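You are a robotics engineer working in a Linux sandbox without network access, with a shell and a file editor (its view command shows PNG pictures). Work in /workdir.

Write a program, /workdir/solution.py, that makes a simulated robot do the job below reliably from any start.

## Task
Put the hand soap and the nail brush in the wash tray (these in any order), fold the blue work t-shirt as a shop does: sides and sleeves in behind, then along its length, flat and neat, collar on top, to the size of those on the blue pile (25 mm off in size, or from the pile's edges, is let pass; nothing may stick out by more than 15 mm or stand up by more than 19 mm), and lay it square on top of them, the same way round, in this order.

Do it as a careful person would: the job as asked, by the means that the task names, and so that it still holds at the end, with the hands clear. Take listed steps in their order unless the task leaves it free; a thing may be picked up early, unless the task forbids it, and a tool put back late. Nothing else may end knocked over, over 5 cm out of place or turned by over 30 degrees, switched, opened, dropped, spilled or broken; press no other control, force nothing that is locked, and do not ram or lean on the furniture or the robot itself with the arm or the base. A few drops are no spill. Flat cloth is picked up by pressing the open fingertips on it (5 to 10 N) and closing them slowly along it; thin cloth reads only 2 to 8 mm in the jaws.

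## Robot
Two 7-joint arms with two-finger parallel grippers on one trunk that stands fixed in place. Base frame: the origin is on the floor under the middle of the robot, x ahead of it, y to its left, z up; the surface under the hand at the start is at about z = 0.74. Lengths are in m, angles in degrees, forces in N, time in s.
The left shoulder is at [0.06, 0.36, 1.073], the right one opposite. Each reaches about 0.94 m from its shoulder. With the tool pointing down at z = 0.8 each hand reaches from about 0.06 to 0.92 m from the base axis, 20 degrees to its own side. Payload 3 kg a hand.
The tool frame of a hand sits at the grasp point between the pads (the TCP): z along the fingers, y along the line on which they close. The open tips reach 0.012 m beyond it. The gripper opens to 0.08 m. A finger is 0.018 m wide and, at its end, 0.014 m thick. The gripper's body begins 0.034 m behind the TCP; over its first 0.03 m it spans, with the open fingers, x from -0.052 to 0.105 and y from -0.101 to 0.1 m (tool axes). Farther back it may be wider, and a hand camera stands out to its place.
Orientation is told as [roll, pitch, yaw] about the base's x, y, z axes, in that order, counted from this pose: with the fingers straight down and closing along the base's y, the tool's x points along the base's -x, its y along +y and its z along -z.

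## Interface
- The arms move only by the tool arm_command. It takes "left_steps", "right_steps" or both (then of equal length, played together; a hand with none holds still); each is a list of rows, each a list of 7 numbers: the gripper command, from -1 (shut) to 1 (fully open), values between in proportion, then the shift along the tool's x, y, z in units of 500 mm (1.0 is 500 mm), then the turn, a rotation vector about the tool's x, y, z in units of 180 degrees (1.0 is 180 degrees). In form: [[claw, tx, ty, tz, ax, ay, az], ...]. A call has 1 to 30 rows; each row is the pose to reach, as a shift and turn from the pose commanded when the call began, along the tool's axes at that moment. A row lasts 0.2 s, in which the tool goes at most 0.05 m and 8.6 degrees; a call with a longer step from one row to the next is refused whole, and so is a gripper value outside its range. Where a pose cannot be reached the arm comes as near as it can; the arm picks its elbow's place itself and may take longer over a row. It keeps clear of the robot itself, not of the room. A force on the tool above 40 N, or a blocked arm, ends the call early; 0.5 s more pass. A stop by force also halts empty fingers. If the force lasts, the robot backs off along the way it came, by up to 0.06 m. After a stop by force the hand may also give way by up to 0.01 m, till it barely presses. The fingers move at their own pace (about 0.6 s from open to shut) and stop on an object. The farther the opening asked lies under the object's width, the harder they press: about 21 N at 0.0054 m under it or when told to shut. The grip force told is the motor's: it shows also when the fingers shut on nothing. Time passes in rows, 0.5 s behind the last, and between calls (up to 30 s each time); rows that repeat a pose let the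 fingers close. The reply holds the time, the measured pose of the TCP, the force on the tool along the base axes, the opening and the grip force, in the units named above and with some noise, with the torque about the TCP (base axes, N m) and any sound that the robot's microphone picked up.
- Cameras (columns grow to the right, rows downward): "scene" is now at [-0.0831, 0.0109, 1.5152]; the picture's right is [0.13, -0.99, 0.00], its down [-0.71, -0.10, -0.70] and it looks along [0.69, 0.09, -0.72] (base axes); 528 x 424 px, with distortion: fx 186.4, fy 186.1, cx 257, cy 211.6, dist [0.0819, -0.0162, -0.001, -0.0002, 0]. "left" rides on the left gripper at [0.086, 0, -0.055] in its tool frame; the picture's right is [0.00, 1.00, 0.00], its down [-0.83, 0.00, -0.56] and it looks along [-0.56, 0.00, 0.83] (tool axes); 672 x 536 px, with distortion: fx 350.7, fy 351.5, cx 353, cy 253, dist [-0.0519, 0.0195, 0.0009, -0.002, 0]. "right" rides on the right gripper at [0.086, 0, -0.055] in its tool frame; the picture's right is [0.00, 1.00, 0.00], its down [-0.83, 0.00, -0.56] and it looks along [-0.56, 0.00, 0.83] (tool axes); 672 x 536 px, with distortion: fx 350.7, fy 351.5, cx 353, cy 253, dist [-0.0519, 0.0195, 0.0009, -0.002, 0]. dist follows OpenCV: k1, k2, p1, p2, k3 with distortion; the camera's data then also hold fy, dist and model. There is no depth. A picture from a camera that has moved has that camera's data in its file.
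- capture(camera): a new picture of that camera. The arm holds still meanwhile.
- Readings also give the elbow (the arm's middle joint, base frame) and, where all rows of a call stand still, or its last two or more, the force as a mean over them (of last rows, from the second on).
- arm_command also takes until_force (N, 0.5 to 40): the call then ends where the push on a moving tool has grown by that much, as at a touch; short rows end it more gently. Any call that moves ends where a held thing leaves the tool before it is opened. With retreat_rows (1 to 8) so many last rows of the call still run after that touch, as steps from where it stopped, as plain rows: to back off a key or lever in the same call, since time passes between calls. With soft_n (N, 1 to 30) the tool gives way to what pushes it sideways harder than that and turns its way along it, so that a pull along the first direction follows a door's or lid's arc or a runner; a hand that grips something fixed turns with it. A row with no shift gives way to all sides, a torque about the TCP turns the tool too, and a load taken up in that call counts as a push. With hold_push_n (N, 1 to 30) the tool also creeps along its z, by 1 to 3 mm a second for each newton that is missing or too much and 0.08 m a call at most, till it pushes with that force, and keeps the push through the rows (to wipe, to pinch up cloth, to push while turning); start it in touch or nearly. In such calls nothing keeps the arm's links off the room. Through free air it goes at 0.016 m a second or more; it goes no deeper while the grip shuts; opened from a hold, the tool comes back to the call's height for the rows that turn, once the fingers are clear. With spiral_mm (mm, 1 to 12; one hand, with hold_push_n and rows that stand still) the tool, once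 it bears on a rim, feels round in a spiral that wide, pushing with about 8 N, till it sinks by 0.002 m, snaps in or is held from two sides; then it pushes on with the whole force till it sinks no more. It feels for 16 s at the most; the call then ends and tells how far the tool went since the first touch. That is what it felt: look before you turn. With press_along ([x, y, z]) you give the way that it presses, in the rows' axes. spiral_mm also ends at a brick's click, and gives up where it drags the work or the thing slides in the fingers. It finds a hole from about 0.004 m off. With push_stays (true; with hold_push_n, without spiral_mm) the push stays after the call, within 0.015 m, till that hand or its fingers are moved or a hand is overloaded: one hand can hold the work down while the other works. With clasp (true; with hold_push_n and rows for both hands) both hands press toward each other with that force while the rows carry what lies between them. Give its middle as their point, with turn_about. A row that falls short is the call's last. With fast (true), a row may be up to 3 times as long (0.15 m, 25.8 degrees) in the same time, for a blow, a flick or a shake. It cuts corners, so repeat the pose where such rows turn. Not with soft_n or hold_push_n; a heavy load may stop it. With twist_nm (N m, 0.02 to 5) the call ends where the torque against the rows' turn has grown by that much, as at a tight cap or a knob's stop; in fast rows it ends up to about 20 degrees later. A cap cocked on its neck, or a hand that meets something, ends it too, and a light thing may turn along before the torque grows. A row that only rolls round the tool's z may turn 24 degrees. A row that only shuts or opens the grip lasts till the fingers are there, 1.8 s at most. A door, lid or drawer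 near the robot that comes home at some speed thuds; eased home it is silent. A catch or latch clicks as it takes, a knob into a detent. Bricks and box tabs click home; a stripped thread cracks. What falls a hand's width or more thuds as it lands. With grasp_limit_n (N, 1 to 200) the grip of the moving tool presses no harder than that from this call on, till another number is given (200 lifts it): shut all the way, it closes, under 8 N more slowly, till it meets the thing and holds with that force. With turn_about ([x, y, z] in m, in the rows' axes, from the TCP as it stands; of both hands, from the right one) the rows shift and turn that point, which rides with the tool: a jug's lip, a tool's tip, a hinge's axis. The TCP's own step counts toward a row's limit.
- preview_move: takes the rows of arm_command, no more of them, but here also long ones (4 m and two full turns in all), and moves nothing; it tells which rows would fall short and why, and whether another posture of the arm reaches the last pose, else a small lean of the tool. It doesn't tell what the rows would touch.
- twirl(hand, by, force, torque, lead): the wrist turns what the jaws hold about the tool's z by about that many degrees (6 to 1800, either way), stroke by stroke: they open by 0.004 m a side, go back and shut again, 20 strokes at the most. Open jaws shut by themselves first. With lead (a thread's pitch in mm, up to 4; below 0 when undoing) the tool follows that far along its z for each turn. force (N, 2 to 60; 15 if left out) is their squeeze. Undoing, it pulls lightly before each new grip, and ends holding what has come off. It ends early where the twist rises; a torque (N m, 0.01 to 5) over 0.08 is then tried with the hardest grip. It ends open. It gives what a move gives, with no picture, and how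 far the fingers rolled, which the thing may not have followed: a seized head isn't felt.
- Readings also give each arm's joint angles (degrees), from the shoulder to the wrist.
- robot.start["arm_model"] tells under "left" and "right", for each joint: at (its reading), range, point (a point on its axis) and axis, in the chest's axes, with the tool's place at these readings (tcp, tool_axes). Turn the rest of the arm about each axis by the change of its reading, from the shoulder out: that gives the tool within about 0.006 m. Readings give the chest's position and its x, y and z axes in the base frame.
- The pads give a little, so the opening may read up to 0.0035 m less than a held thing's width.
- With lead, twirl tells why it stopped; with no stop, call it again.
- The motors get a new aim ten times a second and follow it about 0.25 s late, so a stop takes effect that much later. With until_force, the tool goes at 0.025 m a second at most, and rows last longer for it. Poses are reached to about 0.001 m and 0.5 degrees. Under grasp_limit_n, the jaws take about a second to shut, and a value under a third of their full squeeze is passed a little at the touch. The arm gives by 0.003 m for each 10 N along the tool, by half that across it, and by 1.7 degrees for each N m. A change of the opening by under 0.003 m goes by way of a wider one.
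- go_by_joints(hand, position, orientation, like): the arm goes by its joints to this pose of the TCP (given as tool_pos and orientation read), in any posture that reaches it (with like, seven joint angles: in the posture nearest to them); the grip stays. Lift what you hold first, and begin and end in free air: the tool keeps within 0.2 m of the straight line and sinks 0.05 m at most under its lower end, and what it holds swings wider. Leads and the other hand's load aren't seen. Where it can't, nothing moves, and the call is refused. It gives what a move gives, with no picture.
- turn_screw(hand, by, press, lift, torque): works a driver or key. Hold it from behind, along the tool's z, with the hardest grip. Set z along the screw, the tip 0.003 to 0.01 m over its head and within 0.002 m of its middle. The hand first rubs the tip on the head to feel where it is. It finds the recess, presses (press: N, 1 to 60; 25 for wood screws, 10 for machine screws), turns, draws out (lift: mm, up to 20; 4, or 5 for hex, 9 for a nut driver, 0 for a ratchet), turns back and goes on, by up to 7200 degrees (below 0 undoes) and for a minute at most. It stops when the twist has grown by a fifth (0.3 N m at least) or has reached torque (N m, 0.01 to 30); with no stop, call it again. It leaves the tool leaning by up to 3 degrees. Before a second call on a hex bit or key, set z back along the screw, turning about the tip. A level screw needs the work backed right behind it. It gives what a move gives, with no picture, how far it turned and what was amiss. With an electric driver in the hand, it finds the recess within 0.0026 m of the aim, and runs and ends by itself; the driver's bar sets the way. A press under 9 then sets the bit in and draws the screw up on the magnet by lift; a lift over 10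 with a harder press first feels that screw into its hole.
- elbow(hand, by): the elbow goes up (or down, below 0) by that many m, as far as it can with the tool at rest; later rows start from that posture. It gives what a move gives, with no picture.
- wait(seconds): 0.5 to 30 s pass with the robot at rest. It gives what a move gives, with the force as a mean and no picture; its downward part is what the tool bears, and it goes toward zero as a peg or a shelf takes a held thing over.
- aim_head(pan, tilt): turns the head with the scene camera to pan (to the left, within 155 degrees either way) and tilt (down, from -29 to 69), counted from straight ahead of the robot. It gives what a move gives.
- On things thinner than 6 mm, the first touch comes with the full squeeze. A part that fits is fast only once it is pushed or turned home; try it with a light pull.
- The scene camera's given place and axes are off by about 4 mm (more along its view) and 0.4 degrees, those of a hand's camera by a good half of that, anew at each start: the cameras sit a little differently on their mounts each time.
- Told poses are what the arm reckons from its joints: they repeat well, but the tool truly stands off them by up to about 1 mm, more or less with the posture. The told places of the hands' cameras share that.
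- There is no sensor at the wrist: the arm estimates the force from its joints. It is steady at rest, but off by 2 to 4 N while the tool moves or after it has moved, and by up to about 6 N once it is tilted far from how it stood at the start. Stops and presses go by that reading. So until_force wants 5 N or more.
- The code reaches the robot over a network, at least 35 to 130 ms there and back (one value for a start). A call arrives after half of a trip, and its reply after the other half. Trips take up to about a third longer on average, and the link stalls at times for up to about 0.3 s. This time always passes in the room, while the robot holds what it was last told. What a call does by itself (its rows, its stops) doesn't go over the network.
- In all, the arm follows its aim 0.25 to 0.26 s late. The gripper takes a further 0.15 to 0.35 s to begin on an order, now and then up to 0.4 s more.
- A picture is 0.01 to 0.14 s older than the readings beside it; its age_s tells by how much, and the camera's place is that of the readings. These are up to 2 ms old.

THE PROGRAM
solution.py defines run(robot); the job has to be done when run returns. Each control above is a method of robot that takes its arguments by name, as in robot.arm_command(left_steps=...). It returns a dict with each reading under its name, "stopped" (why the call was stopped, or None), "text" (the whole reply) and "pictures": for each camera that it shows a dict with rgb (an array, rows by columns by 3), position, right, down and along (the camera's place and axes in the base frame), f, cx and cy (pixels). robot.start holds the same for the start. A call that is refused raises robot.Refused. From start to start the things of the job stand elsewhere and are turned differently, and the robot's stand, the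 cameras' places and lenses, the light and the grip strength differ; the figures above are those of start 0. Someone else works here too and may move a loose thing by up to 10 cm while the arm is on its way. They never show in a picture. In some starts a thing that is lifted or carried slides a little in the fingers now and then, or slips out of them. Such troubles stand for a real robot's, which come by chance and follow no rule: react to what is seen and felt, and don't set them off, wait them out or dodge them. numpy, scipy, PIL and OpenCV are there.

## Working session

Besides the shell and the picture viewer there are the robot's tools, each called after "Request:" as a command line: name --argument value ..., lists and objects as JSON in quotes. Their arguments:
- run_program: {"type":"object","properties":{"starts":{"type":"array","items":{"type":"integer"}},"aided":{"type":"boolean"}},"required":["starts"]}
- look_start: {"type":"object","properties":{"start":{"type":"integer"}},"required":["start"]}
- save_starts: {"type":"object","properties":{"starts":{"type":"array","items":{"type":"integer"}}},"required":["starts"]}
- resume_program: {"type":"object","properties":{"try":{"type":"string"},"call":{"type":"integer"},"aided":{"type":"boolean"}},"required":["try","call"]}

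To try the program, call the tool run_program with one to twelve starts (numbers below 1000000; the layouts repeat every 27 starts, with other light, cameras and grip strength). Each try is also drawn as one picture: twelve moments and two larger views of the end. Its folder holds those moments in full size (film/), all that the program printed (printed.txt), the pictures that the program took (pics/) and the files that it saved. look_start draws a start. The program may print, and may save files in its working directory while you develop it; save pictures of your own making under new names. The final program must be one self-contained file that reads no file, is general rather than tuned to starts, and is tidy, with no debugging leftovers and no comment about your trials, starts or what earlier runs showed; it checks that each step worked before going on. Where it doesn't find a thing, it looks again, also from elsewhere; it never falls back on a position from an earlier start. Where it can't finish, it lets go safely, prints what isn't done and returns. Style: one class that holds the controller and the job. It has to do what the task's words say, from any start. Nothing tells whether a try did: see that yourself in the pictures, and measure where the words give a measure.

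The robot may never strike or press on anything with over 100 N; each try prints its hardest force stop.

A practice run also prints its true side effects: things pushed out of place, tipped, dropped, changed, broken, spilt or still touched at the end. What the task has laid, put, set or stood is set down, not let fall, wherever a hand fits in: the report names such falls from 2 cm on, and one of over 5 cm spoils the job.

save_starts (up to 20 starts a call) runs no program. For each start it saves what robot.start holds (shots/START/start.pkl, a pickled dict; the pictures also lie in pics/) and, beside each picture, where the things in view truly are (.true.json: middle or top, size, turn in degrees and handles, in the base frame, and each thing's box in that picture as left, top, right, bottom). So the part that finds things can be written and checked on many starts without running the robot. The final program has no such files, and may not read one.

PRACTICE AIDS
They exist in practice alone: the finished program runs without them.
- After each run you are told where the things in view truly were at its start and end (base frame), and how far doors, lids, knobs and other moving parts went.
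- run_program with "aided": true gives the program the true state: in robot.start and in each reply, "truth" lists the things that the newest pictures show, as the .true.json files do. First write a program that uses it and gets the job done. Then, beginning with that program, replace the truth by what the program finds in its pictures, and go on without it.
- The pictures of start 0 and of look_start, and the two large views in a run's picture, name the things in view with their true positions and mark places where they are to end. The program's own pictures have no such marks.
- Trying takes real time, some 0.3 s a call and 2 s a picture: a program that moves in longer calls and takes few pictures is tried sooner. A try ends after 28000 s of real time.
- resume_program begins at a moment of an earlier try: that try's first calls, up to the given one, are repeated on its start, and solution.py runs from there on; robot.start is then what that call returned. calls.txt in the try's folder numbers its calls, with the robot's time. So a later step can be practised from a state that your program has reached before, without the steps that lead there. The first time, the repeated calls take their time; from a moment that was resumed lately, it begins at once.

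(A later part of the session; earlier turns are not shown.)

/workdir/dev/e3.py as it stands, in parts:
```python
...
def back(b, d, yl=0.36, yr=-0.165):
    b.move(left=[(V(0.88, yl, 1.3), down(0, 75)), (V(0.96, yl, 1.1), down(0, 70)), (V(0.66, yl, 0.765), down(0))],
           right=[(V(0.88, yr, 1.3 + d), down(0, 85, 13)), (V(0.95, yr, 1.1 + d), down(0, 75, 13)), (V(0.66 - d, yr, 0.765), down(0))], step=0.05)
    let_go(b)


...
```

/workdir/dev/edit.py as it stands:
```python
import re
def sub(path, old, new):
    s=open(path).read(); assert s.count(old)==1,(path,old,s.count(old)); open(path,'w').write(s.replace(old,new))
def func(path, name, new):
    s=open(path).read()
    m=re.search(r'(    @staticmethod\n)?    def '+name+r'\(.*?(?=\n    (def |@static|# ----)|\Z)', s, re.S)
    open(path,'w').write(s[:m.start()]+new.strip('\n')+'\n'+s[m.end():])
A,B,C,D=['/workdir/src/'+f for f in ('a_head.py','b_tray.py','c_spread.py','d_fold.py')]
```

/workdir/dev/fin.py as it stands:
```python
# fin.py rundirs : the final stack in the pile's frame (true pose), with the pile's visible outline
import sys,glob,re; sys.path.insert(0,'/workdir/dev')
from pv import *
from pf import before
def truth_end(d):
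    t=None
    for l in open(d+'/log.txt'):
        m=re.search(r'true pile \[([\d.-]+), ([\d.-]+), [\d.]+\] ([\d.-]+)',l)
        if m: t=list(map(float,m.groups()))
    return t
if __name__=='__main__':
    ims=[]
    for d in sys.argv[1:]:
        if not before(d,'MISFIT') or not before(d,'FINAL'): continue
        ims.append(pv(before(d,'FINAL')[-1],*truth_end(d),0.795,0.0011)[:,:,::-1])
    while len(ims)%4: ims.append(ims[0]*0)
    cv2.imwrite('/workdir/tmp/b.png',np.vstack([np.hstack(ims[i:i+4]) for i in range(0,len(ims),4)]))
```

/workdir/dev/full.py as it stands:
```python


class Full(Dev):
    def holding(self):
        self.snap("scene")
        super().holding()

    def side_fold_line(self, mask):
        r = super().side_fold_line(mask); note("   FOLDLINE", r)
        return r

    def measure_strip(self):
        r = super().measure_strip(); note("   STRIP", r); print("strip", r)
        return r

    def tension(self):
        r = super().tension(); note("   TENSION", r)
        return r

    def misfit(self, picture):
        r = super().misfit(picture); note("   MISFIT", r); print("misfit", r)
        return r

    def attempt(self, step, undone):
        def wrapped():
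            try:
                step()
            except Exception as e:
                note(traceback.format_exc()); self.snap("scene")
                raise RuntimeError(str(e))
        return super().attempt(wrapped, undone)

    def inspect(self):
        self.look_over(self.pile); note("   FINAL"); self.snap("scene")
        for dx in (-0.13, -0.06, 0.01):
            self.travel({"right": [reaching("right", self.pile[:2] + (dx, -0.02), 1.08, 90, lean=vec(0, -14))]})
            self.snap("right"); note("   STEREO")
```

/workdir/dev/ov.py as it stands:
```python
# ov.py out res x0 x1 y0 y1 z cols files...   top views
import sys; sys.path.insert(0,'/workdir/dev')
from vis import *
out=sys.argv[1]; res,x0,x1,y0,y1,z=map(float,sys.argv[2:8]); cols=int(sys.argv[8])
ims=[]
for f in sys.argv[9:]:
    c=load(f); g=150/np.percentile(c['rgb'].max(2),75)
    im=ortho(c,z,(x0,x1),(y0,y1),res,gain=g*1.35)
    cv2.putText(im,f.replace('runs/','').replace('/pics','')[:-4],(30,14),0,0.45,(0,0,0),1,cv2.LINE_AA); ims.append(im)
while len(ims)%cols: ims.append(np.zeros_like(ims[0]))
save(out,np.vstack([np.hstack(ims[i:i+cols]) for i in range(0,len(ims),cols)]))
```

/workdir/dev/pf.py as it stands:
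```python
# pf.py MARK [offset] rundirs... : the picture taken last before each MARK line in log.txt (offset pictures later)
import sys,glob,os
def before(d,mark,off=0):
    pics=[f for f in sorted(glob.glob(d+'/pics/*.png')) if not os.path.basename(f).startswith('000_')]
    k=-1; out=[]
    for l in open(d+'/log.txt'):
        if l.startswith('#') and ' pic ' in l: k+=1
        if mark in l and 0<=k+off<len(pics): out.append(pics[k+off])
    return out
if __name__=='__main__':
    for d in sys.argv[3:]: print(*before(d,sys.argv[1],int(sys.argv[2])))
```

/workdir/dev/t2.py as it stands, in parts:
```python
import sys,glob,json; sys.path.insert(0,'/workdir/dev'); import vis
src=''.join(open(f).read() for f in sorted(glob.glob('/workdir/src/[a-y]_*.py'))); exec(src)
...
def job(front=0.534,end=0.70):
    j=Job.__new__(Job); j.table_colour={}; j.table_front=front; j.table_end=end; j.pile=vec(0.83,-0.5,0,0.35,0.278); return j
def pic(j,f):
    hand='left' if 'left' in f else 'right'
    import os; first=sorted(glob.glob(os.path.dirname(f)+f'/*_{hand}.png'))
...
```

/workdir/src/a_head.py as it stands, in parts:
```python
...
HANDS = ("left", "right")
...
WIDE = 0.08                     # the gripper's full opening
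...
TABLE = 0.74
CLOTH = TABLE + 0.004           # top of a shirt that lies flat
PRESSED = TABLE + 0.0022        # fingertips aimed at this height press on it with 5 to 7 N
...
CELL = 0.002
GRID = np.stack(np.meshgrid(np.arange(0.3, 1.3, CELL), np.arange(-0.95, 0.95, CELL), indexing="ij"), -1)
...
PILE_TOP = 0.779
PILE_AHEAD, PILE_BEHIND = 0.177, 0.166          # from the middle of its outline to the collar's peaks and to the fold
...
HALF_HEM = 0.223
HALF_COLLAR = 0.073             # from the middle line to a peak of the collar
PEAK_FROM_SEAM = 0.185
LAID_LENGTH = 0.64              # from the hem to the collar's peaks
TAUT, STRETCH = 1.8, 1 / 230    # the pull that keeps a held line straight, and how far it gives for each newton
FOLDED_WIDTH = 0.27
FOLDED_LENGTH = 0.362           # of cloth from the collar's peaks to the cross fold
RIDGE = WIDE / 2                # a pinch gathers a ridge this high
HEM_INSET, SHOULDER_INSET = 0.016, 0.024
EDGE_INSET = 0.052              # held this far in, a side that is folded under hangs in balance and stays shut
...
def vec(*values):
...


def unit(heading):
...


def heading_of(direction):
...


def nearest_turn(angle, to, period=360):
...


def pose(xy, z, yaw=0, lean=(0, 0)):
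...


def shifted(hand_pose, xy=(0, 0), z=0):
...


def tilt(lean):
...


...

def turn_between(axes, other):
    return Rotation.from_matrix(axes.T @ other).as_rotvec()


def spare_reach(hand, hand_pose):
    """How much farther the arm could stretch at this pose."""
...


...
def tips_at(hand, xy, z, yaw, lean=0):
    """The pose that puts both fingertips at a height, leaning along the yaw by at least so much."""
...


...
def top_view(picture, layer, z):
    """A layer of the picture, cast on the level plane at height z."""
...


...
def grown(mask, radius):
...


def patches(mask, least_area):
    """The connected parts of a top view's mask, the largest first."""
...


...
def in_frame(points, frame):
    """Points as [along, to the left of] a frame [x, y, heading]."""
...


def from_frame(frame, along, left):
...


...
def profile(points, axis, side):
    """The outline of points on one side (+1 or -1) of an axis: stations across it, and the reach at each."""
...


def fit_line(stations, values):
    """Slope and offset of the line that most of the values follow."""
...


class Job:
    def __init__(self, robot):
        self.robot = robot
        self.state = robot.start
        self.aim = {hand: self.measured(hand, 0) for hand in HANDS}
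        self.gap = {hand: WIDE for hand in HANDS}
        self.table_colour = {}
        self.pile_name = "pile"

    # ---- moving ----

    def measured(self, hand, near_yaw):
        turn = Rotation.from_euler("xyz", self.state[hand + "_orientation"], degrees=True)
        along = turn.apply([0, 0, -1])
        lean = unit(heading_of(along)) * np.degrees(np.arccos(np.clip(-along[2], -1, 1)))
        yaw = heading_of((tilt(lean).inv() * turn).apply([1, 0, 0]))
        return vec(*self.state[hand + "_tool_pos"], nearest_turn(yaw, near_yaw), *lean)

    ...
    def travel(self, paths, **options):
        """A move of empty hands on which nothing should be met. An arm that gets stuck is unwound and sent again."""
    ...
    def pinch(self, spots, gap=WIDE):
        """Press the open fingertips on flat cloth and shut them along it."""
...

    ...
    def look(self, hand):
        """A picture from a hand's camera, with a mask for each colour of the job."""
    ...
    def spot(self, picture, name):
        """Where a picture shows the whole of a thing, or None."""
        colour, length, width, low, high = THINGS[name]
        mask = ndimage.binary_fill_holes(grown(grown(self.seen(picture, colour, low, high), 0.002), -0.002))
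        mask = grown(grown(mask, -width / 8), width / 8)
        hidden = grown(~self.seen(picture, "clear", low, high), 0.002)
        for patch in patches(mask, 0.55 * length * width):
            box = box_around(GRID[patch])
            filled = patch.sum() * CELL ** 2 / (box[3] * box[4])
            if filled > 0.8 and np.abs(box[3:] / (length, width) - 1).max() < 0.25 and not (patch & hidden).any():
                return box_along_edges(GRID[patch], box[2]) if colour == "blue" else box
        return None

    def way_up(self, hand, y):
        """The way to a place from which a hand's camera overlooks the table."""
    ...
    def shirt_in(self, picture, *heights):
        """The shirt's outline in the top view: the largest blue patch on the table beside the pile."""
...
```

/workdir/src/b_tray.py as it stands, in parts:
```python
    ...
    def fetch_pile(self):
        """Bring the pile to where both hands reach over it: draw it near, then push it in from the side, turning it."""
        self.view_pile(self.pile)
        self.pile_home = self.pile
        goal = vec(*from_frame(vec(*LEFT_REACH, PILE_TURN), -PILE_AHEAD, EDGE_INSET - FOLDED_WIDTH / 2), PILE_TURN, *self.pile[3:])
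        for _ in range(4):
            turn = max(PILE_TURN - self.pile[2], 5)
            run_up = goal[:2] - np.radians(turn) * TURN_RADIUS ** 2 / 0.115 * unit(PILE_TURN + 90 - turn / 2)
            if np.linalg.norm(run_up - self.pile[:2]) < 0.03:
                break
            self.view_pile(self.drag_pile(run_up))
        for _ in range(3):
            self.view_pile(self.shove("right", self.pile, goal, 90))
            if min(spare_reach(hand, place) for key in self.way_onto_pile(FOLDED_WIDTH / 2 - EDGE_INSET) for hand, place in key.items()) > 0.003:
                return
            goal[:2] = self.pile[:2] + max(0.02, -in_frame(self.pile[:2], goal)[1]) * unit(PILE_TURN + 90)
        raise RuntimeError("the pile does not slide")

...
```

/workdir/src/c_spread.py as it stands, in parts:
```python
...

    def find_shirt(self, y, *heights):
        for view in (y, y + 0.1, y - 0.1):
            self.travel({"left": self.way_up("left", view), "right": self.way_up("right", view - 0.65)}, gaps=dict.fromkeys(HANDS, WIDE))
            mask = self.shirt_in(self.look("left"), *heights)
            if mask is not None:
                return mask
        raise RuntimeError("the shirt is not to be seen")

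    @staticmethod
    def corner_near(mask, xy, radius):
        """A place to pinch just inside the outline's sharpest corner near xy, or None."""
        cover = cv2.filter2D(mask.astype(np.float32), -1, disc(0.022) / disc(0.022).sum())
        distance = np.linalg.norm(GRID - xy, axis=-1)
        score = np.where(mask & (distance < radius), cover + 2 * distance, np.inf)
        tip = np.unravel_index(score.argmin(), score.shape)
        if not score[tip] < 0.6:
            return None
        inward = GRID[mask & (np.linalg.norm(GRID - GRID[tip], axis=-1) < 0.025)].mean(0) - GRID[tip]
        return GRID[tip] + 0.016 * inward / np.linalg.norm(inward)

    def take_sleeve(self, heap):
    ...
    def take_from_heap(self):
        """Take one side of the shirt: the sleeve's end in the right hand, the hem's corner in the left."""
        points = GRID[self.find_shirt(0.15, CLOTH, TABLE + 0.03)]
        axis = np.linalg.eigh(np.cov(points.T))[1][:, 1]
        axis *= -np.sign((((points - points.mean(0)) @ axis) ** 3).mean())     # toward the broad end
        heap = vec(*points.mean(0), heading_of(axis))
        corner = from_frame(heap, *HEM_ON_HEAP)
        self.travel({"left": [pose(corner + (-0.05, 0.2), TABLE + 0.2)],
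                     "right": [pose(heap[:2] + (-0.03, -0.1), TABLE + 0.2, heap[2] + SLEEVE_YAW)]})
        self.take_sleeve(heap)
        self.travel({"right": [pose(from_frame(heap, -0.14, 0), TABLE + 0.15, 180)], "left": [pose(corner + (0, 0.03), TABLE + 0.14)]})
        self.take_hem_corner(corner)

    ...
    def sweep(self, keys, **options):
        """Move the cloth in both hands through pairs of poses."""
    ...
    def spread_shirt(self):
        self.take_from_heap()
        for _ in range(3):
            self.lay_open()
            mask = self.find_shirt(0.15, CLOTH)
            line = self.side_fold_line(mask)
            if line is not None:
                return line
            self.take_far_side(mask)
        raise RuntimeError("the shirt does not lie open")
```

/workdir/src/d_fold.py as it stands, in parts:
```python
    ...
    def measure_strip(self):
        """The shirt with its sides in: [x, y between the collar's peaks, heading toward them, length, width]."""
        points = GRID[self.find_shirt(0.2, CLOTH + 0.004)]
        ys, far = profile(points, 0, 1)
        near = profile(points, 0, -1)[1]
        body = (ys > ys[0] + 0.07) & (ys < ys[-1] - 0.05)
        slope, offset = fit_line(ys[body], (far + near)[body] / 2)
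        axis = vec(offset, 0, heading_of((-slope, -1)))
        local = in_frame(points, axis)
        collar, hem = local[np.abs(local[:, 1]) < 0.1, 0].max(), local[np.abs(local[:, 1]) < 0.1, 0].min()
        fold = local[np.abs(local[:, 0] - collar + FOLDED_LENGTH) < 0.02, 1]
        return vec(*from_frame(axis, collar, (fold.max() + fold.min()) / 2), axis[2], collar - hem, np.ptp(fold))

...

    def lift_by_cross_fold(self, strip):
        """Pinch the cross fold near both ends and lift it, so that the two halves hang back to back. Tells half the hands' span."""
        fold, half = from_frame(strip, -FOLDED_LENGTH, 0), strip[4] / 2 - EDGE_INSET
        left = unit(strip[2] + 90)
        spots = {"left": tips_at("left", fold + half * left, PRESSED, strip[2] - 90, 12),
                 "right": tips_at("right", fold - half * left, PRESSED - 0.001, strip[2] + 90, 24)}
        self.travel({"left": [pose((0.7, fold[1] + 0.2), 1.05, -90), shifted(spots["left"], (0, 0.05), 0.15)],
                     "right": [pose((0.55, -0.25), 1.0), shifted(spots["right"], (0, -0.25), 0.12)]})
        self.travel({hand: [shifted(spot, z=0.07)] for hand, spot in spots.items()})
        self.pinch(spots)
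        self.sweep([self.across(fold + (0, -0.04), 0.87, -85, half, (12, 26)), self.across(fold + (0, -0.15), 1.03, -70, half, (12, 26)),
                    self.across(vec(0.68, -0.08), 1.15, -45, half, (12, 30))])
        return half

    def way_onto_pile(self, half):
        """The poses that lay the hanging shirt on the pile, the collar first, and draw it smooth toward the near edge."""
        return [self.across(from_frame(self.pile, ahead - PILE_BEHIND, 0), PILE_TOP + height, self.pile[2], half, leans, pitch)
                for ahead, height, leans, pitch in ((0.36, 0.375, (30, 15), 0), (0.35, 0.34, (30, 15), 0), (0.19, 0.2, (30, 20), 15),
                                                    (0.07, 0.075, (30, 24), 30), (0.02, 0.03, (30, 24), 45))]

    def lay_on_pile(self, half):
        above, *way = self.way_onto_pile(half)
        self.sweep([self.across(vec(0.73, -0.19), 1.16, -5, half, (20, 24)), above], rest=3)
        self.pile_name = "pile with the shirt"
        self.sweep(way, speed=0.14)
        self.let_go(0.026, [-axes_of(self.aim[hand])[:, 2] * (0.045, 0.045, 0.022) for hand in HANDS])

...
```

View /workdir/tmp/a.png

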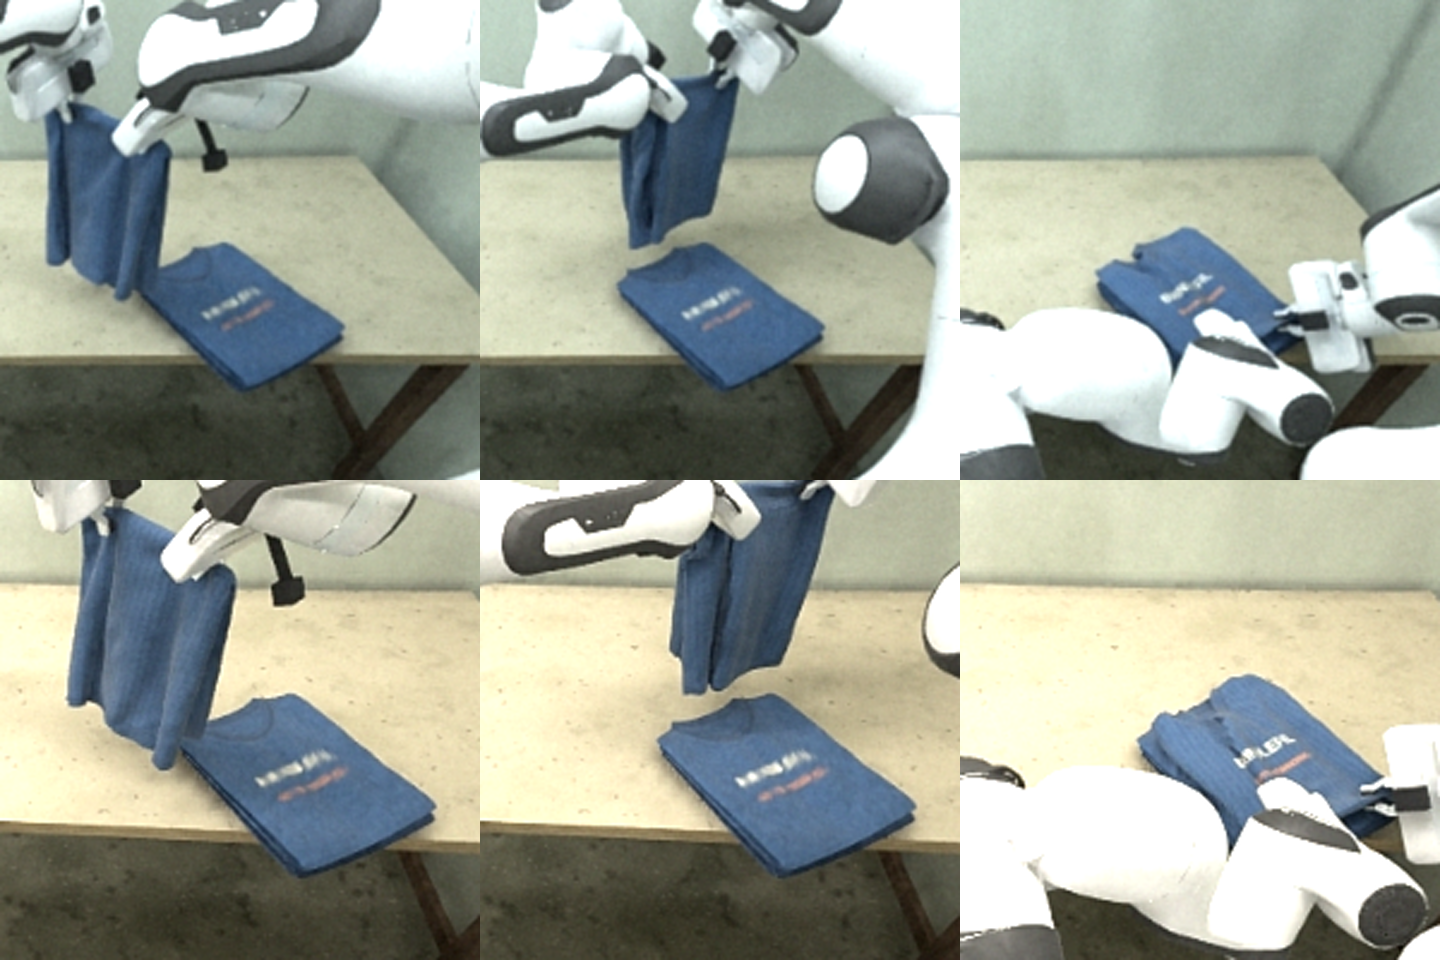

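```bash
cd /workdir
python dev/ov.py tmp/a.png 0.002 0.47 0.98 -0.32 0.5 0.744 4 $(python dev/pf.py FOLDLINE 0 runs/032_start{5,7,16,19,25,2,3,13,18,22}); python dev/ov.py tmp/b.png 0.002 0.4 0.98 -0.7 0.1 0.77 3 $(python dev/pf.py "spot pile" 0 runs/032_start18 | cut -d' ' -f2-4); grep "spot pile" runs/032_start18/log.txt | head -5;  for s in 2 3 5 7 13 16 18 19 22 25; do echo $s $(grep -A1 -B1 "measure_strip>find" runs/032_start$s/log.txt >/dev/null; grep -B1 STRIP runs/032_start$s/log.txt | grep -o "'top_z': [0-9.]*") $(grep -B40 -m1 "lift_by_cross" runs/032_start$s/log.txt | grep "spot pile" | tr -s ' ' | cut -c11-35); done
```

```text
   spot pile [  0.803  -0.537 -18.57    0.347   0.278]
   spot pile [  0.806  -0.54  -18.94    0.349   0.282]
   spot pile [  0.708  -0.556 -16.274   0.342   0.28 ]
   spot pile [  0.666  -0.554 -16.136   0.345   0.28 ]
   spot pile None
2 'top_z': 0.77 [ 0.815 -0.462 -7.996 0. [ 0.675 -0.514 -7.758 0. [ 0.644 -0.358 30.553 0.
3 'top_z': 0.774 [ 0.808 -0.534 -12.878 0 [ 0.669 -0.539 -13.301 0 [ 0.636 -0.368 32.84 0.3
5 'top_z': 0.771 [ 0.795 -0.517 -11.478 0 [ 0.679 -0.53 -11.561 0. [ 0.647 -0.361 32.264 0.
7 'top_z': 0.772 [ 0.812 -0.425 -7.144 0. [ 0.674 -0.509 -6.807 0. [ 0.639 -0.366 30.614 0.
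13 'top_z': 0.77 [ 0.848 -0.473 -3.884 0. [ 0.675 -0.497 -3.907 0. [ 0.639 -0.361 31.122 0.
16 'top_z': 0.771 [ 0.808 -0.503 -6.589 0. [ 0.678 -0.51 -6.549 0.3 [ 0.642 -0.358 31.718 0.
18 'top_z': 0.776
19 'top_z': 0.769 [ 0.771 -0.538 -3.509 0. [ 0.675 -0.498 -3.525 0. [ 0.636 -0.363 30.692 0.
22 'top_z': 0.773 [ 0.816 -0.42 4.124 0.34 [ 0.682 -0.46 3.664 0.34 [ 0.645 -0.357 30.321 0.
25 'top_z': 0.769 [ 0.834 -0.417 13.141 0. [ 0.672 -0.421 13.884 0. [ 0.641 -0.352 30.009 0.
```

View /workdir/tmp/a.png

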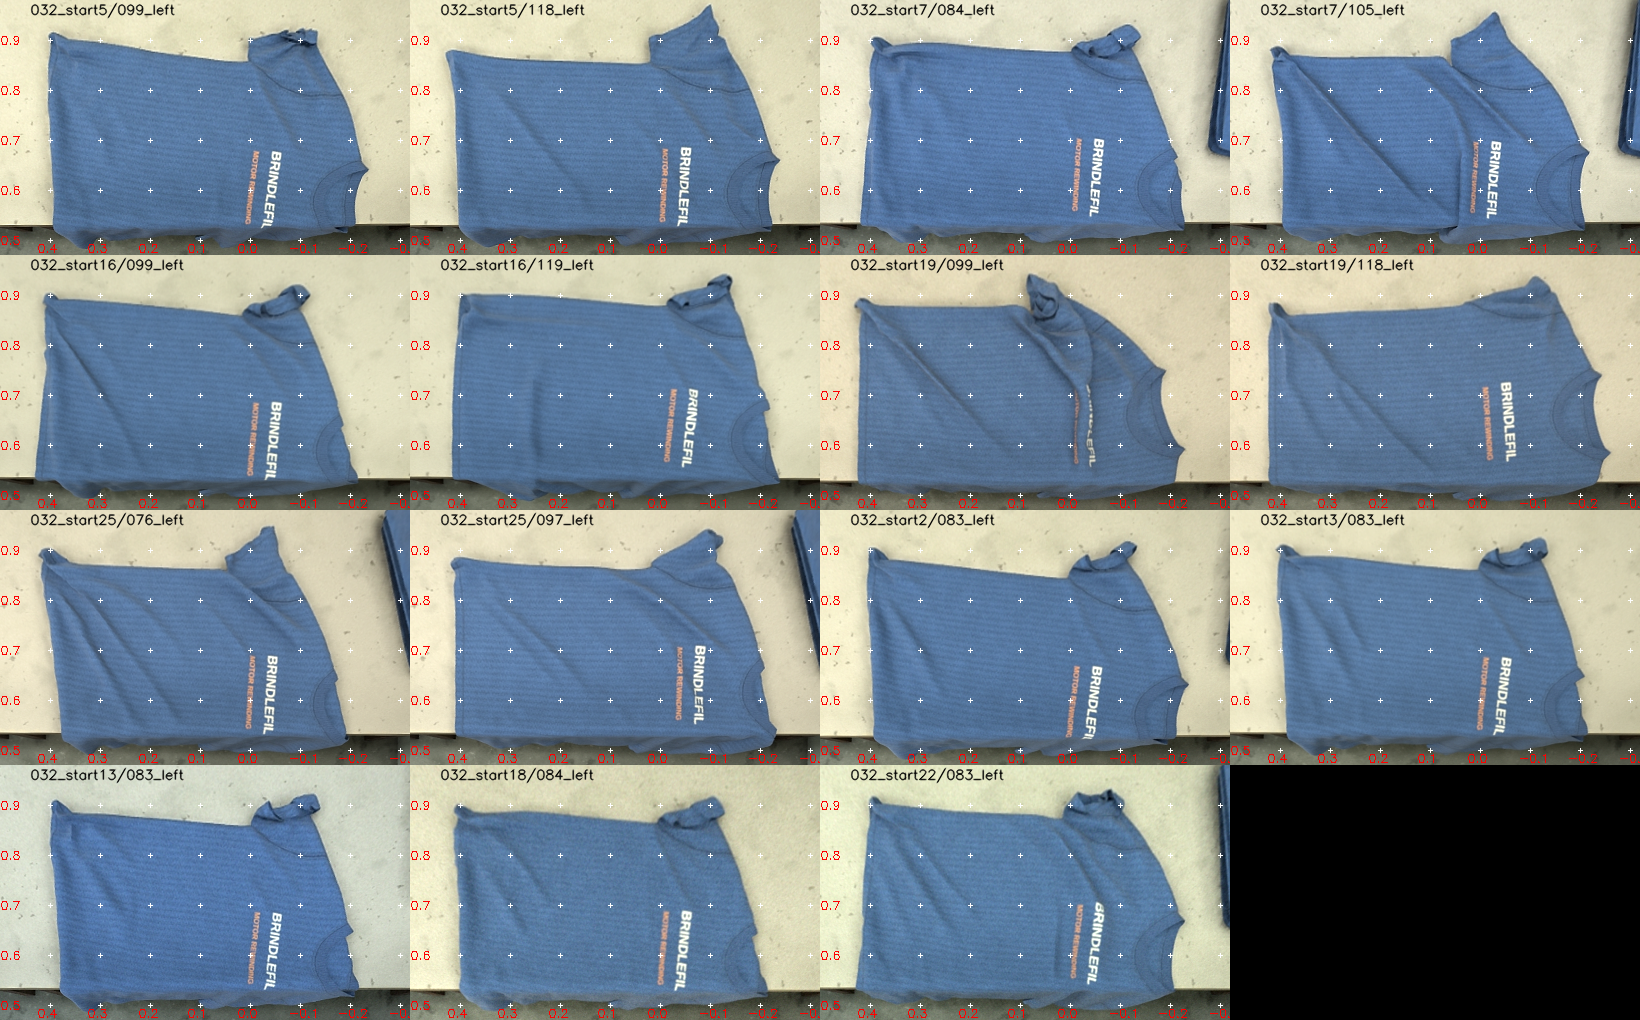

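View /workdir/tmp/b.png

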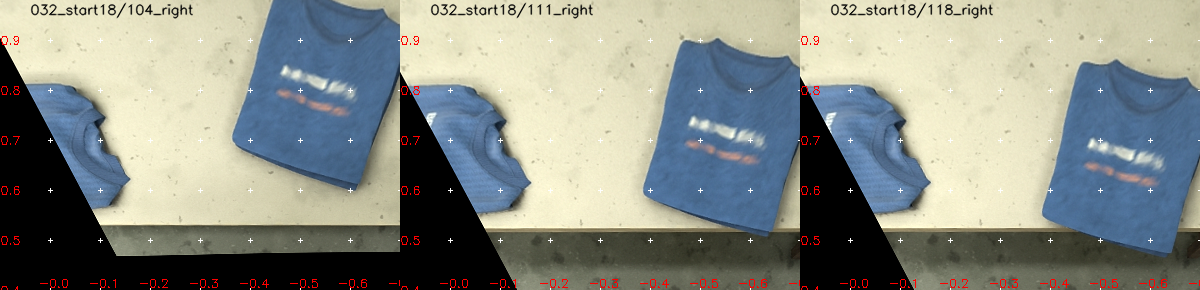

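```bash
cd /workdir; cat > dev/t8.py <<'EOF'
import sys,re; sys.path.insert(0,'/workdir/dev')
from t2 import *
from pf import before
for d in sys.argv[1:]:
  for f in before(d,'FOLDLINE'):
    j=job(); j.table_end=0.8; p=pic(j,f); mask=j.shirt_in(p,CLOTH)
    points = GRID[mask & (GRID[..., 0] > j.table_front + 0.02)]
    (ys, far), (xs, left) = profile(points, 0, 1), profile(points, 1, 1)
    seam = (ys < ys[-1] - 0.08) & (ys > ys[-1] - 0.3)
    hem = xs < np.median(far[ys > ys[-1] - 0.3]) - 0.04
    (seam_slope, seam_x), (hem_slope, hem_y) = fit_line(ys[seam], far[seam]), fit_line(xs[hem], left[hem])
    y = (hem_y + hem_slope * seam_x) / (1 - hem_slope * seam_slope)
    corner = vec(seam_x + seam_slope * y, y, heading_of((-seam_slope, -1)))
    inward, up = profile(in_frame(points, corner) * (1, -1), 0, 1)
    sharp = up - (np.interp(inward - 0.025, inward, up) + np.interp(inward + 0.025, inward, up)) / 2
    peak = np.where(np.abs(inward - PEAK_FROM_SEAM) < 0.05, sharp, 0).argmax()
    red=top_view(p,p['rgb'][...,0],CLOTH); inner=grown(mask,-0.012)&(GRID[...,0]>j.table_front+0.01)
    ink=inner&(red>2*np.median(red[inner]))
    blobs=patches(grown(grown(ink,0.012),-0.01),0.001)
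    if not blobs: print(f[5:],'no logo'); continue
    L=in_frame(GRID[blobs[0]&ink],corner)*(1,-1)
    a=np.percentile(L[:,1],0.5); u=np.median(L[L[:,1]<a+0.05,0])
    print(f[5:-9].ljust(22),'slopes %.2f %.2f'%(seam_slope,hem_slope),'peak in %.3f up %.3f sharp %.3f'%(inward[peak],up[peak],sharp[peak]),'| logo in %.3f u %.3f  du %.3f area %.4f  diff %.3f'%(a,u,np.ptp(L[L[:,1]<a+0.1,0]),blobs[0].sum()*CELL**2,inward[peak]-a), 'OK' if j.side_fold_line(mask) else '--')
EOF
python dev/t8.py runs/032_start* runs/030_start{8,9,12,13,20,21,10,15} runs/029_start{1,4,7,13,25}
cat > dev/t9.py <<'EOF'
import sys; sys.path.insert(0,'/workdir/dev')
from t2 import *
def att(turn,near):
    along = turn.apply([0, 0, -1])
    lean = unit(heading_of(along)) * np.degrees(np.arccos(np.clip(-along[2], -1, 1)))
    return vec(nearest_turn(heading_of((tilt(lean).inv() * turn).apply([1, 0, 0])),near),*lean)
def left(xy,z,h,pitch,elev,az):
    R=Rotation.from_euler('zxyxz',[-90,-12,-pitch,elev,h-az],degrees=True)
    return vec(*xy,z,*att(R,h-90))
for pile in (vec(0.641,-0.36,30.5),vec(0.645,-0.365,27),vec(0.64,-0.37,40)):
  for ahead,hh in ((0.34,0.36),(0.18,0.2),(0.02,0.03)):
    xy=from_frame(pile,ahead-PILE_BEHIND,0.08); out=[]
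    for pitch in (0,30,45,60,75,90):
        az=next((a for a in range(0,70,2) if spare_reach('left',left(xy,PILE_TOP+hh,pile[2],pitch,0,a))>0.008),None)
        out.append((pitch,az))
    print(pile,ahead,out)
print(left((0,0),0,30,75,0,20))
EOF
python dev/t9.py
```

```text
032_start13/pics/083   slopes 0.08 0.08 peak in 0.188 up 0.620 sharp 0.012 | logo in 0.169 u 0.469  du 0.022 area 0.0030  diff 0.019 OK
032_start16/pics/099   slopes 0.09 -0.08 peak in 0.192 up 0.599 sharp 0.004 | logo in 0.168 u 0.468  du 0.020 area 0.0032  diff 0.024 --
032_start16/pics/119   slopes 0.07 -0.04 peak in 0.176 up 0.631 sharp 0.010 | logo in 0.161 u 0.483  du 0.021 area 0.0033  diff 0.015 OK
032_start18/pics/084   slopes 0.07 0.04 peak in 0.196 up 0.616 sharp 0.008 | logo in 0.174 u 0.476  du 0.022 area 0.0033  diff 0.022 OK
032_start19/pics/099_left.png no logo
032_start19/pics/118   slopes -0.04 0.00 peak in 0.144 up 0.655 sharp 0.016 | logo in 0.152 u 0.469  du 0.022 area 0.0035  diff -0.008 OK
032_start2/pics/083    slopes 0.11 0.05 peak in 0.184 up 0.664 sharp 0.013 | logo in 0.165 u 0.483  du 0.019 area 0.0029  diff 0.019 OK
032_start22/pics/083   slopes 0.08 -0.06 peak in 0.188 up 0.643 sharp 0.012 | logo in 0.161 u 0.472  du 0.055 area 0.0052  diff 0.027 OK
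032_start25/pics/076   slopes 0.04 0.13 peak in 0.204 up 0.595 sharp 0.005 | logo in 0.167 u 0.466  du 0.021 area 0.0032  diff 0.037 --
032_start25/pics/097   slopes 0.05 0.00 peak in 0.180 up 0.624 sharp 0.007 | logo in 0.144 u 0.494  du 0.054 area 0.0057  diff 0.036 OK
032_start3/pics/083    slopes 0.10 0.07 peak in 0.180 up 0.634 sharp 0.013 | logo in 0.164 u 0.480  du 0.019 area 0.0031  diff 0.016 OK
032_start5/pics/099    slopes 0.16 0.05 peak in 0.168 up 0.675 sharp 0.014 | logo in 0.158 u 0.493  du 0.019 area 0.0029  diff 0.010 --
032_start5/pics/118    slopes 0.04 0.03 peak in 0.180 up 0.654 sharp 0.014 | logo in 0.161 u 0.467  du 0.055 area 0.0053  diff 0.019 OK
032_start7/pics/084    slopes 0.07 -0.08 peak in 0.184 up 0.615 sharp 0.005 | logo in 0.166 u 0.456  du 0.054 area 0.0057  diff 0.018 --
032_start7/pics/105    slopes 0.00 0.07 peak in 0.188 up 0.623 sharp 0.015 | logo in 0.168 u 0.437  du 0.056 area 0.0049  diff 0.020 OK
030_start8/pics/083    slopes 0.10 0.04 peak in 0.180 up 0.635 sharp 0.012 | logo in 0.163 u 0.483  du 0.021 area 0.0030  diff 0.017 OK
030_start9/pics/083    slopes 0.06 -0.07 peak in 0.212 up 0.595 sharp 0.008 | logo in 0.177 u 0.466  du 0.020 area 0.0033  diff 0.035 --
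030_start12/pics/100   slopes 0.04 -0.08 peak in 0.176 up 0.615 sharp 0.011 | logo in 0.163 u 0.455  du 0.021 area 0.0034  diff 0.013 OK
030_start13/pics/082   slopes 0.06 0.06 peak in 0.180 up 0.605 sharp 0.012 | logo in 0.154 u 0.465  du 0.020 area 0.0032  diff 0.026 OK
030_start20/pics/099   slopes 0.06 -0.05 peak in 0.184 up 0.635 sharp 0.015 | logo in 0.157 u 0.459  du 0.021 area 0.0032  diff 0.027 OK
030_start21/pics/084   slopes 0.11 0.08 peak in 0.180 up 0.633 sharp 0.012 | logo in 0.157 u 0.479  du 0.020 area 0.0029  diff 0.023 OK
030_start10/pics/100   slopes 0.08 0.24 peak in 0.184 up 0.617 sharp 0.013 | logo in 0.161 u 0.480  du 0.020 area 0.0029  diff 0.023 --
030_start15/pics/083   slopes 0.06 0.21 peak in 0.164 up 0.652 sharp 0.012 | logo in 0.154 u 0.479  du 0.020 area 0.0035  diff 0.010 --
029_start1/pics/081    slopes 0.08 -0.11 peak in 0.184 up 0.626 sharp 0.012 | logo in 0.160 u 0.466  du 0.021 area 0.0033  diff 0.024 OK
029_start4/pics/097    slopes 0.03 -0.06 peak in 0.184 up 0.594 sharp 0.004 | logo in 0.155 u 0.462  du 0.019 area 0.0034  diff 0.029 --
029_start7/pics/082    slopes 0.01 -0.07 peak in 0.224 up 0.588 sharp 0.007 | logo in 0.185 u 0.446  du 0.029 area 0.0034  diff 0.039 --
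029_start13/pics/081   slopes 0.03 -0.03 peak in 0.208 up 0.557 sharp 0.003 | logo in 0.144 u 0.468  du 0.020 area 0.0034  diff 0.064 --
029_start25/pics/064   slopes 0.18 -0.14 peak in 0.220 up 0.585 sharp 0.002 | logo in 0.150 u 0.483  du 0.021 area 0.0034  diff 0.070 --
029_start25/pics/083   slopes 0.10 -0.11 peak in 0.208 up 0.607 sharp 0.004 | logo in 0.176 u 0.480  du 0.020 area 0.0025  diff 0.032 --Traceback (most recent call last):
  File "/workdir/dev/t9.py", line 14, in <module>
    az=next((a for a in range(0,70,2) if spare_reach('left',left(xy,PILE_TOP+hh,pile[2],pitch,0,a))>0.008),None)
  File "/workdir/dev/t9.py", line 14, in <genexpr>
    az=next((a for a in range(0,70,2) if spare_reach('left',left(xy,PILE_TOP+hh,pile[2],pitch,0,a))>0.008),None)
                                                            ~~~~^^^^^^^^^^^^^^^^^^^^^^^^^^^^^^^^^^
  File "/workdir/dev/t9.py", line 8, in left
    R=Rotation.from_euler('zxyxz',[-90,-12,-pitch,elev,h-az],degrees=True)
  File "scipy/spatial/transform/_rotation.pyx", line 1413, in scipy.spatial.transform._rotation.Rotation.from_euler
ValueError: Expected axis specification to be a non-empty string of upto 3 characters, got zxyxz
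```

```bash
cd /workdir; sed -i "s/R=Rotation.from_euler('zxyxz',\[-90,-12,-pitch,elev,h-az\],degrees=True)/R=Rotation.from_euler('yxz',[-pitch,elev,h-az],degrees=True)*Rotation.from_euler('zx',[-90,-12],degrees=True)/" dev/t9.py; python dev/t9.py; grep -A2 "lay_on_pile>sweep\|lift_by_cross_fold>sweep" runs/032_start3/log.txt | head -3; grep -h " q " runs/032_start*/log.txt | head -20
```

```text
[ 0.641 -0.36  30.5  ] 0.34 [(0, None), (30, None), (45, 24), (60, 12), (75, 6), (90, 4)]
[ 0.641 -0.36  30.5  ] 0.18 [(0, None), (30, 0), (45, 0), (60, 0), (75, 0), (90, 2)]
[ 0.641 -0.36  30.5  ] 0.02 [(0, 0), (30, 6), (45, 10), (60, 12), (75, 16), (90, 20)]
[ 0.645 -0.365 27.   ] 0.34 [(0, None), (30, None), (45, None), (60, 18), (75, 12), (90, 8)]
[ 0.645 -0.365 27.   ] 0.18 [(0, None), (30, 2), (45, 0), (60, 0), (75, 0), (90, 0)]
[ 0.645 -0.365 27.   ] 0.02 [(0, 0), (30, 0), (45, 4), (60, 8), (75, 12), (90, 16)]
[ 0.64 -0.37 40.  ] 0.34 [(0, None), (30, 42), (45, 18), (60, 12), (75, 8), (90, 6)]
[ 0.64 -0.37 40.  ] 0.18 [(0, None), (30, 14), (45, 12), (60, 12), (75, 12), (90, 14)]
[ 0.64 -0.37 40.  ] 0.02 [(0, None), (30, 44), (45, 38), (60, 38), (75, 40), (90, 44)]
[  0.      0.      0.    -89.222  75.269  -3.168]
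#103 t=219.8 r=1272 lift_by_cross_fold>sweep  
      l [ 0.737 -0.022  1.149] [-135.    3.  -15.] op 0.0063 F [1.3, -0.6, -2.4] 
      r [ 0.622 -0.139  1.151] [45. 21. 21.] op 0.0069 F [0.0, 2.1, 0.0] 
        q [-10.4, 47.6, 14.5, 97.4, -17.9, 37.2, -75.9]
        q [10.9, 37.6, 9.5, 117.2, -13.3, 26.2, -59.4]
        q [-19.7, 40.5, 21.5, 113.8, -27.8, 30.8, -68.8]
        q [0.0, 58.2, -11.0, 74.9, 16.3, 36.3, -13.3]
        q [-5.2, 34.6, -5.8, 120.7, 20.8, 13.0, -25.7]
        q [-137.4, -52.9, 133.6, 116.2, 74.1, 33.7, -51.8]
        q [12.7, 37.6, 8.7, 117.0, -12.4, 26.0, -59.0]
        q [-5.4, 38.6, 7.9, 113.7, -10.3, 28.4, -80.1]
        q [4.3, 38.2, 13.9, 116.8, -18.8, 27.1, -57.9]
        q [-14.2, 49.1, 18.5, 96.2, -23.1, 38.5, -73.6]
        q [-20.6, 34.3, 5.7, 121.5, -5.4, 12.0, -4.5]
        q [-155.8, -60.4, 158.0, 56.2, 22.6, 78.6, -171.6]
        q [35.7, 49.8, 12.7, 81.7, -45.5, 36.5, 72.3]
        q [-152.4, -54.4, 156.8, 68.1, 22.9, 71.2, -173.1]
        q [35.2, 49.8, 13.1, 81.5, -44.9, 36.9, 71.3]
        q [-151.7, -53.9, 156.6, 70.5, 23.2, 69.0, -173.5]
        q [32.1, 52.6, 15.6, 78.8, -40.9, 38.9, 65.4]
        q [15.3, 44.8, 1.9, 102.4, -27.6, 33.4, 102.1]
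        q [-7.8, 46.7, 11.6, 98.3, -14.5, 36.4, -78.1]
        q [11.4, 36.9, 7.8, 118.3, -10.5, 25.4, -62.6]
```

```bash
cd /workdir; python - <<'EOF'
import sys; sys.path.insert(0,'dev')
from edit import *
sub(A,'''def turn_between(''','''def angles_of(turn, near_yaw):
    """The yaw and the two leans that make up a turn."""
    along = turn.apply([0, 0, -1])
    lean = unit(heading_of(along)) * np.degrees(np.arccos(np.clip(-along[2], -1, 1)))
    return vec(nearest_turn(heading_of((tilt(lean).inv() * turn).apply([1, 0, 0])), near_yaw), *lean)


def turn_between(''')
func(A,'measured','''
    def measured(self, hand, near_yaw):
        turn = Rotation.from_euler("xyz", self.state[hand + "_orientation"], degrees=True)
        return vec(*self.state[hand + "_tool_pos"], *angles_of(turn, near_yaw))
''')
sub(A,'''        mask = grown(grown(mask, -width / 8), width / 8)
''','''        mask = grown(grown(mask & ~self.shirt_place, -width / 8), width / 8)
''')
sub(A,'        self.pile_name = "pile"\n','        self.pile_name = "pile"\n        self.shirt_place = np.zeros(GRID.shape[:2], bool)\n')
sub(A,'PEAK_FROM_SEAM = 0.185\nLAID_LENGTH = 0.64              # from the hem to the collar\'s peaks\n',
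 'PEAK_FROM_PRINT = (0.168, 0.02)                 # up the shirt and toward its middle, from the end of the name on the chest\nPRINT_FROM_CORNER = (0.47, 0.162)               # the same, from the corner of the hem to that end\n')
sub(A,'HEM_INSET, SHOULDER_INSET','CROSS_LEAN = {"left": 12, "right": 24}          # the wrists lean apart on the cross fold\nHEM_INSET, SHOULDER_INSET')
func(C,'find_shirt','''
    def find_shirt(self, y, *heights):
        """The shirt's outline in the top view, and the picture that shows it."""
        for view in (y, y + 0.1, y - 0.1):
            self.travel({"left": self.way_up("left", view), "right": self.way_up("right", view - 0.65)}, gaps=dict.fromkeys(HANDS, WIDE))
            picture = self.look("left")
            mask = self.shirt_in(picture, *heights)
            if mask is not None:
                return mask, picture
        raise RuntimeError("the shirt is not to be seen")

    @staticmethod
    def chest_print(mask, picture, z):
        """The points of the white name on the shirt's chest."""
        red, inner = top_view(picture, picture["rgb"][..., 0], z), grown(mask, -0.012)
        green = top_view(picture, picture["rgb"][..., 1], z)
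        ink = inner & (red > 2 * np.median(red[inner])) & (green > 1.5 * np.median(green[inner]))
        words = patches(grown(grown(ink, 0.01), -0.008), 0.0015)
        return GRID[words[0] & ink] if words else np.empty((0, 2))
''')
sub(C,'GRID[self.find_shirt(0.15, CLOTH, TABLE + 0.03)]','GRID[self.find_shirt(0.15, CLOTH, TABLE + 0.03)[0]]')
func(C,'side_fold_line','''
    def side_fold_line(self, mask, picture):
        """The ends, at hem and shoulder, of the line on which the far side folds in; None if the shirt does not lie open, face up."""
        mask = mask & (GRID[..., 0] > self.table_front + 0.005)
        points, name = GRID[mask], self.chest_print(mask, picture, CLOTH)
        (ys, far), (xs, left) = profile(points, 0, 1), profile(points, 1, 1)
        seam = (ys < ys[-1] - 0.08) & (ys > ys[-1] - 0.3)
        hem = xs < np.median(far[ys > ys[-1] - 0.3]) - 0.04
        if min(seam.sum(), hem.sum(), len(name)) < 30:
            return None
        (seam_slope, seam_x), (hem_slope, hem_y) = fit_line(ys[seam], far[seam]), fit_line(xs[hem], left[hem])
        y = (hem_y + hem_slope * seam_x) / (1 - hem_slope * seam_slope)
        corner = vec(seam_x + seam_slope * y, y, heading_of((-seam_slope, -1)))     # heading up the side seam
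        name, (inward, up) = in_frame(name, corner) * (1, -1), profile(in_frame(points, corner) * (1, -1), 0, 1)
        name_end = np.median(name[name[:, 1] < name[:, 1].min() + 0.05, 0]), np.percentile(name[:, 1], 0.5)
        peak = name_end + vec(*PEAK_FROM_PRINT)
        tucked = peak[0] - up[np.abs(inward - peak[1]) < 0.02].max(initial=0)
        if tucked > 0.032 or abs(seam_slope + hem_slope) > 0.25 or np.abs(name_end - vec(*PRINT_FROM_CORNER)).max() > 0.035:
            return None
        across = peak[1] - FOLDED_WIDTH / 2 + HALF_COLLAR
        return corner[:2] + (HALF_HEM - FOLDED_WIDTH / 2) * unit(heading_of((-1, -hem_slope))), from_frame(corner, np.interp(across, inward, up), -across)
''')
sub(C,'''            mask = self.find_shirt(0.15, CLOTH)
            line = self.side_fold_line(mask)''','''            mask, picture = self.find_shirt(0.15, CLOTH)
            line = self.side_fold_line(mask, picture)''')
sub(D,'''        points = GRID[self.find_shirt(0.2, CLOTH + 0.004)]
''','''        mask = self.find_shirt(0.2, CLOTH + 0.004)[0]
        self.shirt_place, points = grown(mask, 0.01), GRID[mask]
''')
func(D,'across','''
    @staticmethod
    def across(middle, z, heading, half, pitches, splay=0):
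        """Both hands' poses on a fold that lies across a heading. They pitch about it, and swing its ends ahead no more than their reach asks."""
        poses = {}
        for hand, side, pitch in zip(HANDS, (1, -1), pitches):
            pinched = Rotation.from_euler("zx", (-90 * side, -CROSS_LEAN[hand] * side), degrees=True)
            turns = [Rotation.from_euler("yxz", (-pitch, splay * side, heading - swing * side), degrees=True) * pinched for swing in range(0, 30, 2)]
            options = [vec(*middle + side * half * unit(heading + 90), z, *angles_of(turn, heading - 90 * side)) for turn in turns]
            poses[hand] = max(options, key=lambda option: min(spare_reach(hand, option), 0.008))
        return poses
''')
func(D,'lift_by_cross_fold','''
    def lift_by_cross_fold(self, strip):
        """Pinch the cross fold near both ends and lift it, so that the two halves hang back to back. Tells half the hands' span."""
        fold, half = from_frame(strip, -FOLDED_LENGTH, 0), strip[4] / 2 - EDGE_INSET
        left = unit(strip[2] + 90)
        spots = {"left": tips_at("left", fold + half * left, PRESSED, strip[2] - 90, CROSS_LEAN["left"]),
                 "right": tips_at("right", fold - half * left, PRESSED - 0.001, strip[2] + 90, CROSS_LEAN["right"])}
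        self.travel({"left": [pose((0.7, fold[1] + 0.2), 1.05, -90), shifted(spots["left"], (0, 0.05), 0.15)],
                     "right": [pose((0.55, -0.25), 1.0), shifted(spots["right"], (0, -0.25), 0.12)]})
        self.travel({hand: [shifted(spot, z=0.07)] for hand, spot in spots.items()})
        self.pinch(spots)
        self.shirt_place[:] = False
        self.sweep([self.across(fold + (0, -0.04), 0.87, -87, half, (15, -15)), self.across(fold + (0, -0.15), 1.03, -75, half, (15, -10)),
                    self.across(vec(0.68, -0.08), 1.15, -45, half, (20, 5))])
        return half
''')
func(D,'way_onto_pile','''
    def way_onto_pile(self, half):
        """The poses that lay the hanging shirt on the pile, the collar first, and draw it smooth toward the near edge."""
        return [self.across(from_frame(self.pile, ahead - PILE_BEHIND, 0), PILE_TOP + height, self.pile[2], half, pitches)
                for ahead, height, pitches in ((0.345, 0.37, (72, 40)), (0.335, 0.33, (72, 40)), (0.18, 0.195, (55, 40)),
                                               (0.065, 0.075, (42, 42)), (0.015, 0.03, (40, 45)))]
''')
sub(D,'self.across(vec(0.73, -0.19), 1.16, -5, half, (20, 24))','self.across(vec(0.73, -0.19), 1.16, -5, half, (45, 25))')
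sub('dev/full.py','''mask):
        r = super().side_fold_line(mask)''','''mask, picture):
        r = super().side_fold_line(mask, picture)''')
sub('dev/t2.py','j.table_colour={};','j.table_colour={}; j.shirt_place=np.zeros(GRID.shape[:2],bool);')
EOF
python dev/dry.py
cat > dev/t8.py <<'EOF'
import sys,re; sys.path.insert(0,'/workdir/dev')
from t2 import *
from pf import before
for d in sys.argv[1:]:
  old=[l[12:].strip().replace('array','') for l in open(d+'/log.txt') if 'FOLDLINE' in l]
  for f,o in zip(before(d,'FOLDLINE'),old):
    j=job(); j.table_end=0.8; p=pic(j,f); mask=j.shirt_in(p,CLOTH)
    n=j.chest_print(mask& (GRID[..., 0] > 0.539),p,CLOTH)
    print(f[5:-9].ljust(22),len(n),np.ptp(n,axis=0) if len(n) else '',o[-20:],'NEW',*(j.side_fold_line(mask,p) or [None]))
EOF
python dev/t8.py runs/032_start* runs/029_start{1,4,7,13,25}
```

```text
['fold_sides', 'let_go'] right step 0.033 turn 0.0 spare -0.002 [ 0.819 -0.053  0.852 90.     3.695  1.533]
['lift_by_cross_fold'] right step 0.03 turn 7.4 spare 0.003 [ 0.604  0.002  0.876  0.    24.     0.   ]
65.4
032_start13/pics/083   367 [0.132 0.028]  ([ 0.718, -0.182])) NEW [0.8   0.395] [ 0.716 -0.182]
032_start16/pics/099   416 [0.134 0.028] None NEW None
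032_start16/pics/119   451 [0.154 0.03 ] ), ([ 0.75, -0.19])) NEW [0.82  0.407] [ 0.744 -0.19 ]
032_start18/pics/084   474 [0.136 0.03 ] ), ([ 0.72, -0.17])) NEW [0.805 0.407] [ 0.722 -0.17 ]
032_start19/pics/099   0  None NEW None
032_start19/pics/118   462 [0.156 0.028]  ([ 0.796, -0.202])) NEW [0.771 0.422] [ 0.772 -0.212]
032_start2/pics/083    356 [0.116 0.03 ]  ([ 0.693, -0.209])) NEW [0.798 0.403] [ 0.692 -0.209]
032_start22/pics/083   455 [0.152 0.03 ]  ([ 0.727, -0.201])) NEW [0.813 0.407] [ 0.735 -0.199]
032_start25/pics/076   372 [0.136 0.026] None NEW None
032_start25/pics/097   397 [0.154 0.024]  ([ 0.729, -0.187])) NEW None
032_start3/pics/083    388 [0.134 0.028]  ([ 0.717, -0.182])) NEW [0.809 0.402] [ 0.713 -0.183]
032_start5/pics/099    351 [0.126 0.032] None NEW [0.823 0.404] [ 0.694 -0.212]
032_start5/pics/118    384 [0.134 0.022]  ([ 0.723, -0.206])) NEW [0.777 0.41 ] [ 0.722 -0.206]
032_start7/pics/084    425 [0.15  0.026] None NEW [0.812 0.397] [ 0.735 -0.184]
032_start7/pics/105    433 [0.146 0.026]  ([ 0.738, -0.181])) NEW [0.776 0.403] [ 0.74 -0.18]
029_start1/pics/081    442 [0.136 0.028]  ([ 0.716, -0.179])) NEW [0.798 0.417] [ 0.719 -0.178]
029_start4/pics/097    437 [0.144 0.02 ]  ([ 0.634, -0.175])) NEW None
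029_start7/pics/082    428 [0.144 0.036] None NEW [0.799 0.417] [ 0.736 -0.15 ]
029_start13/pics/081   418 [0.156 0.024] None NEW None
029_start25/pics/064   423 [0.144 0.036] None NEW None
029_start25/pics/083   290 [0.112 0.028]  ([ 0.634, -0.178])) NEW None
```

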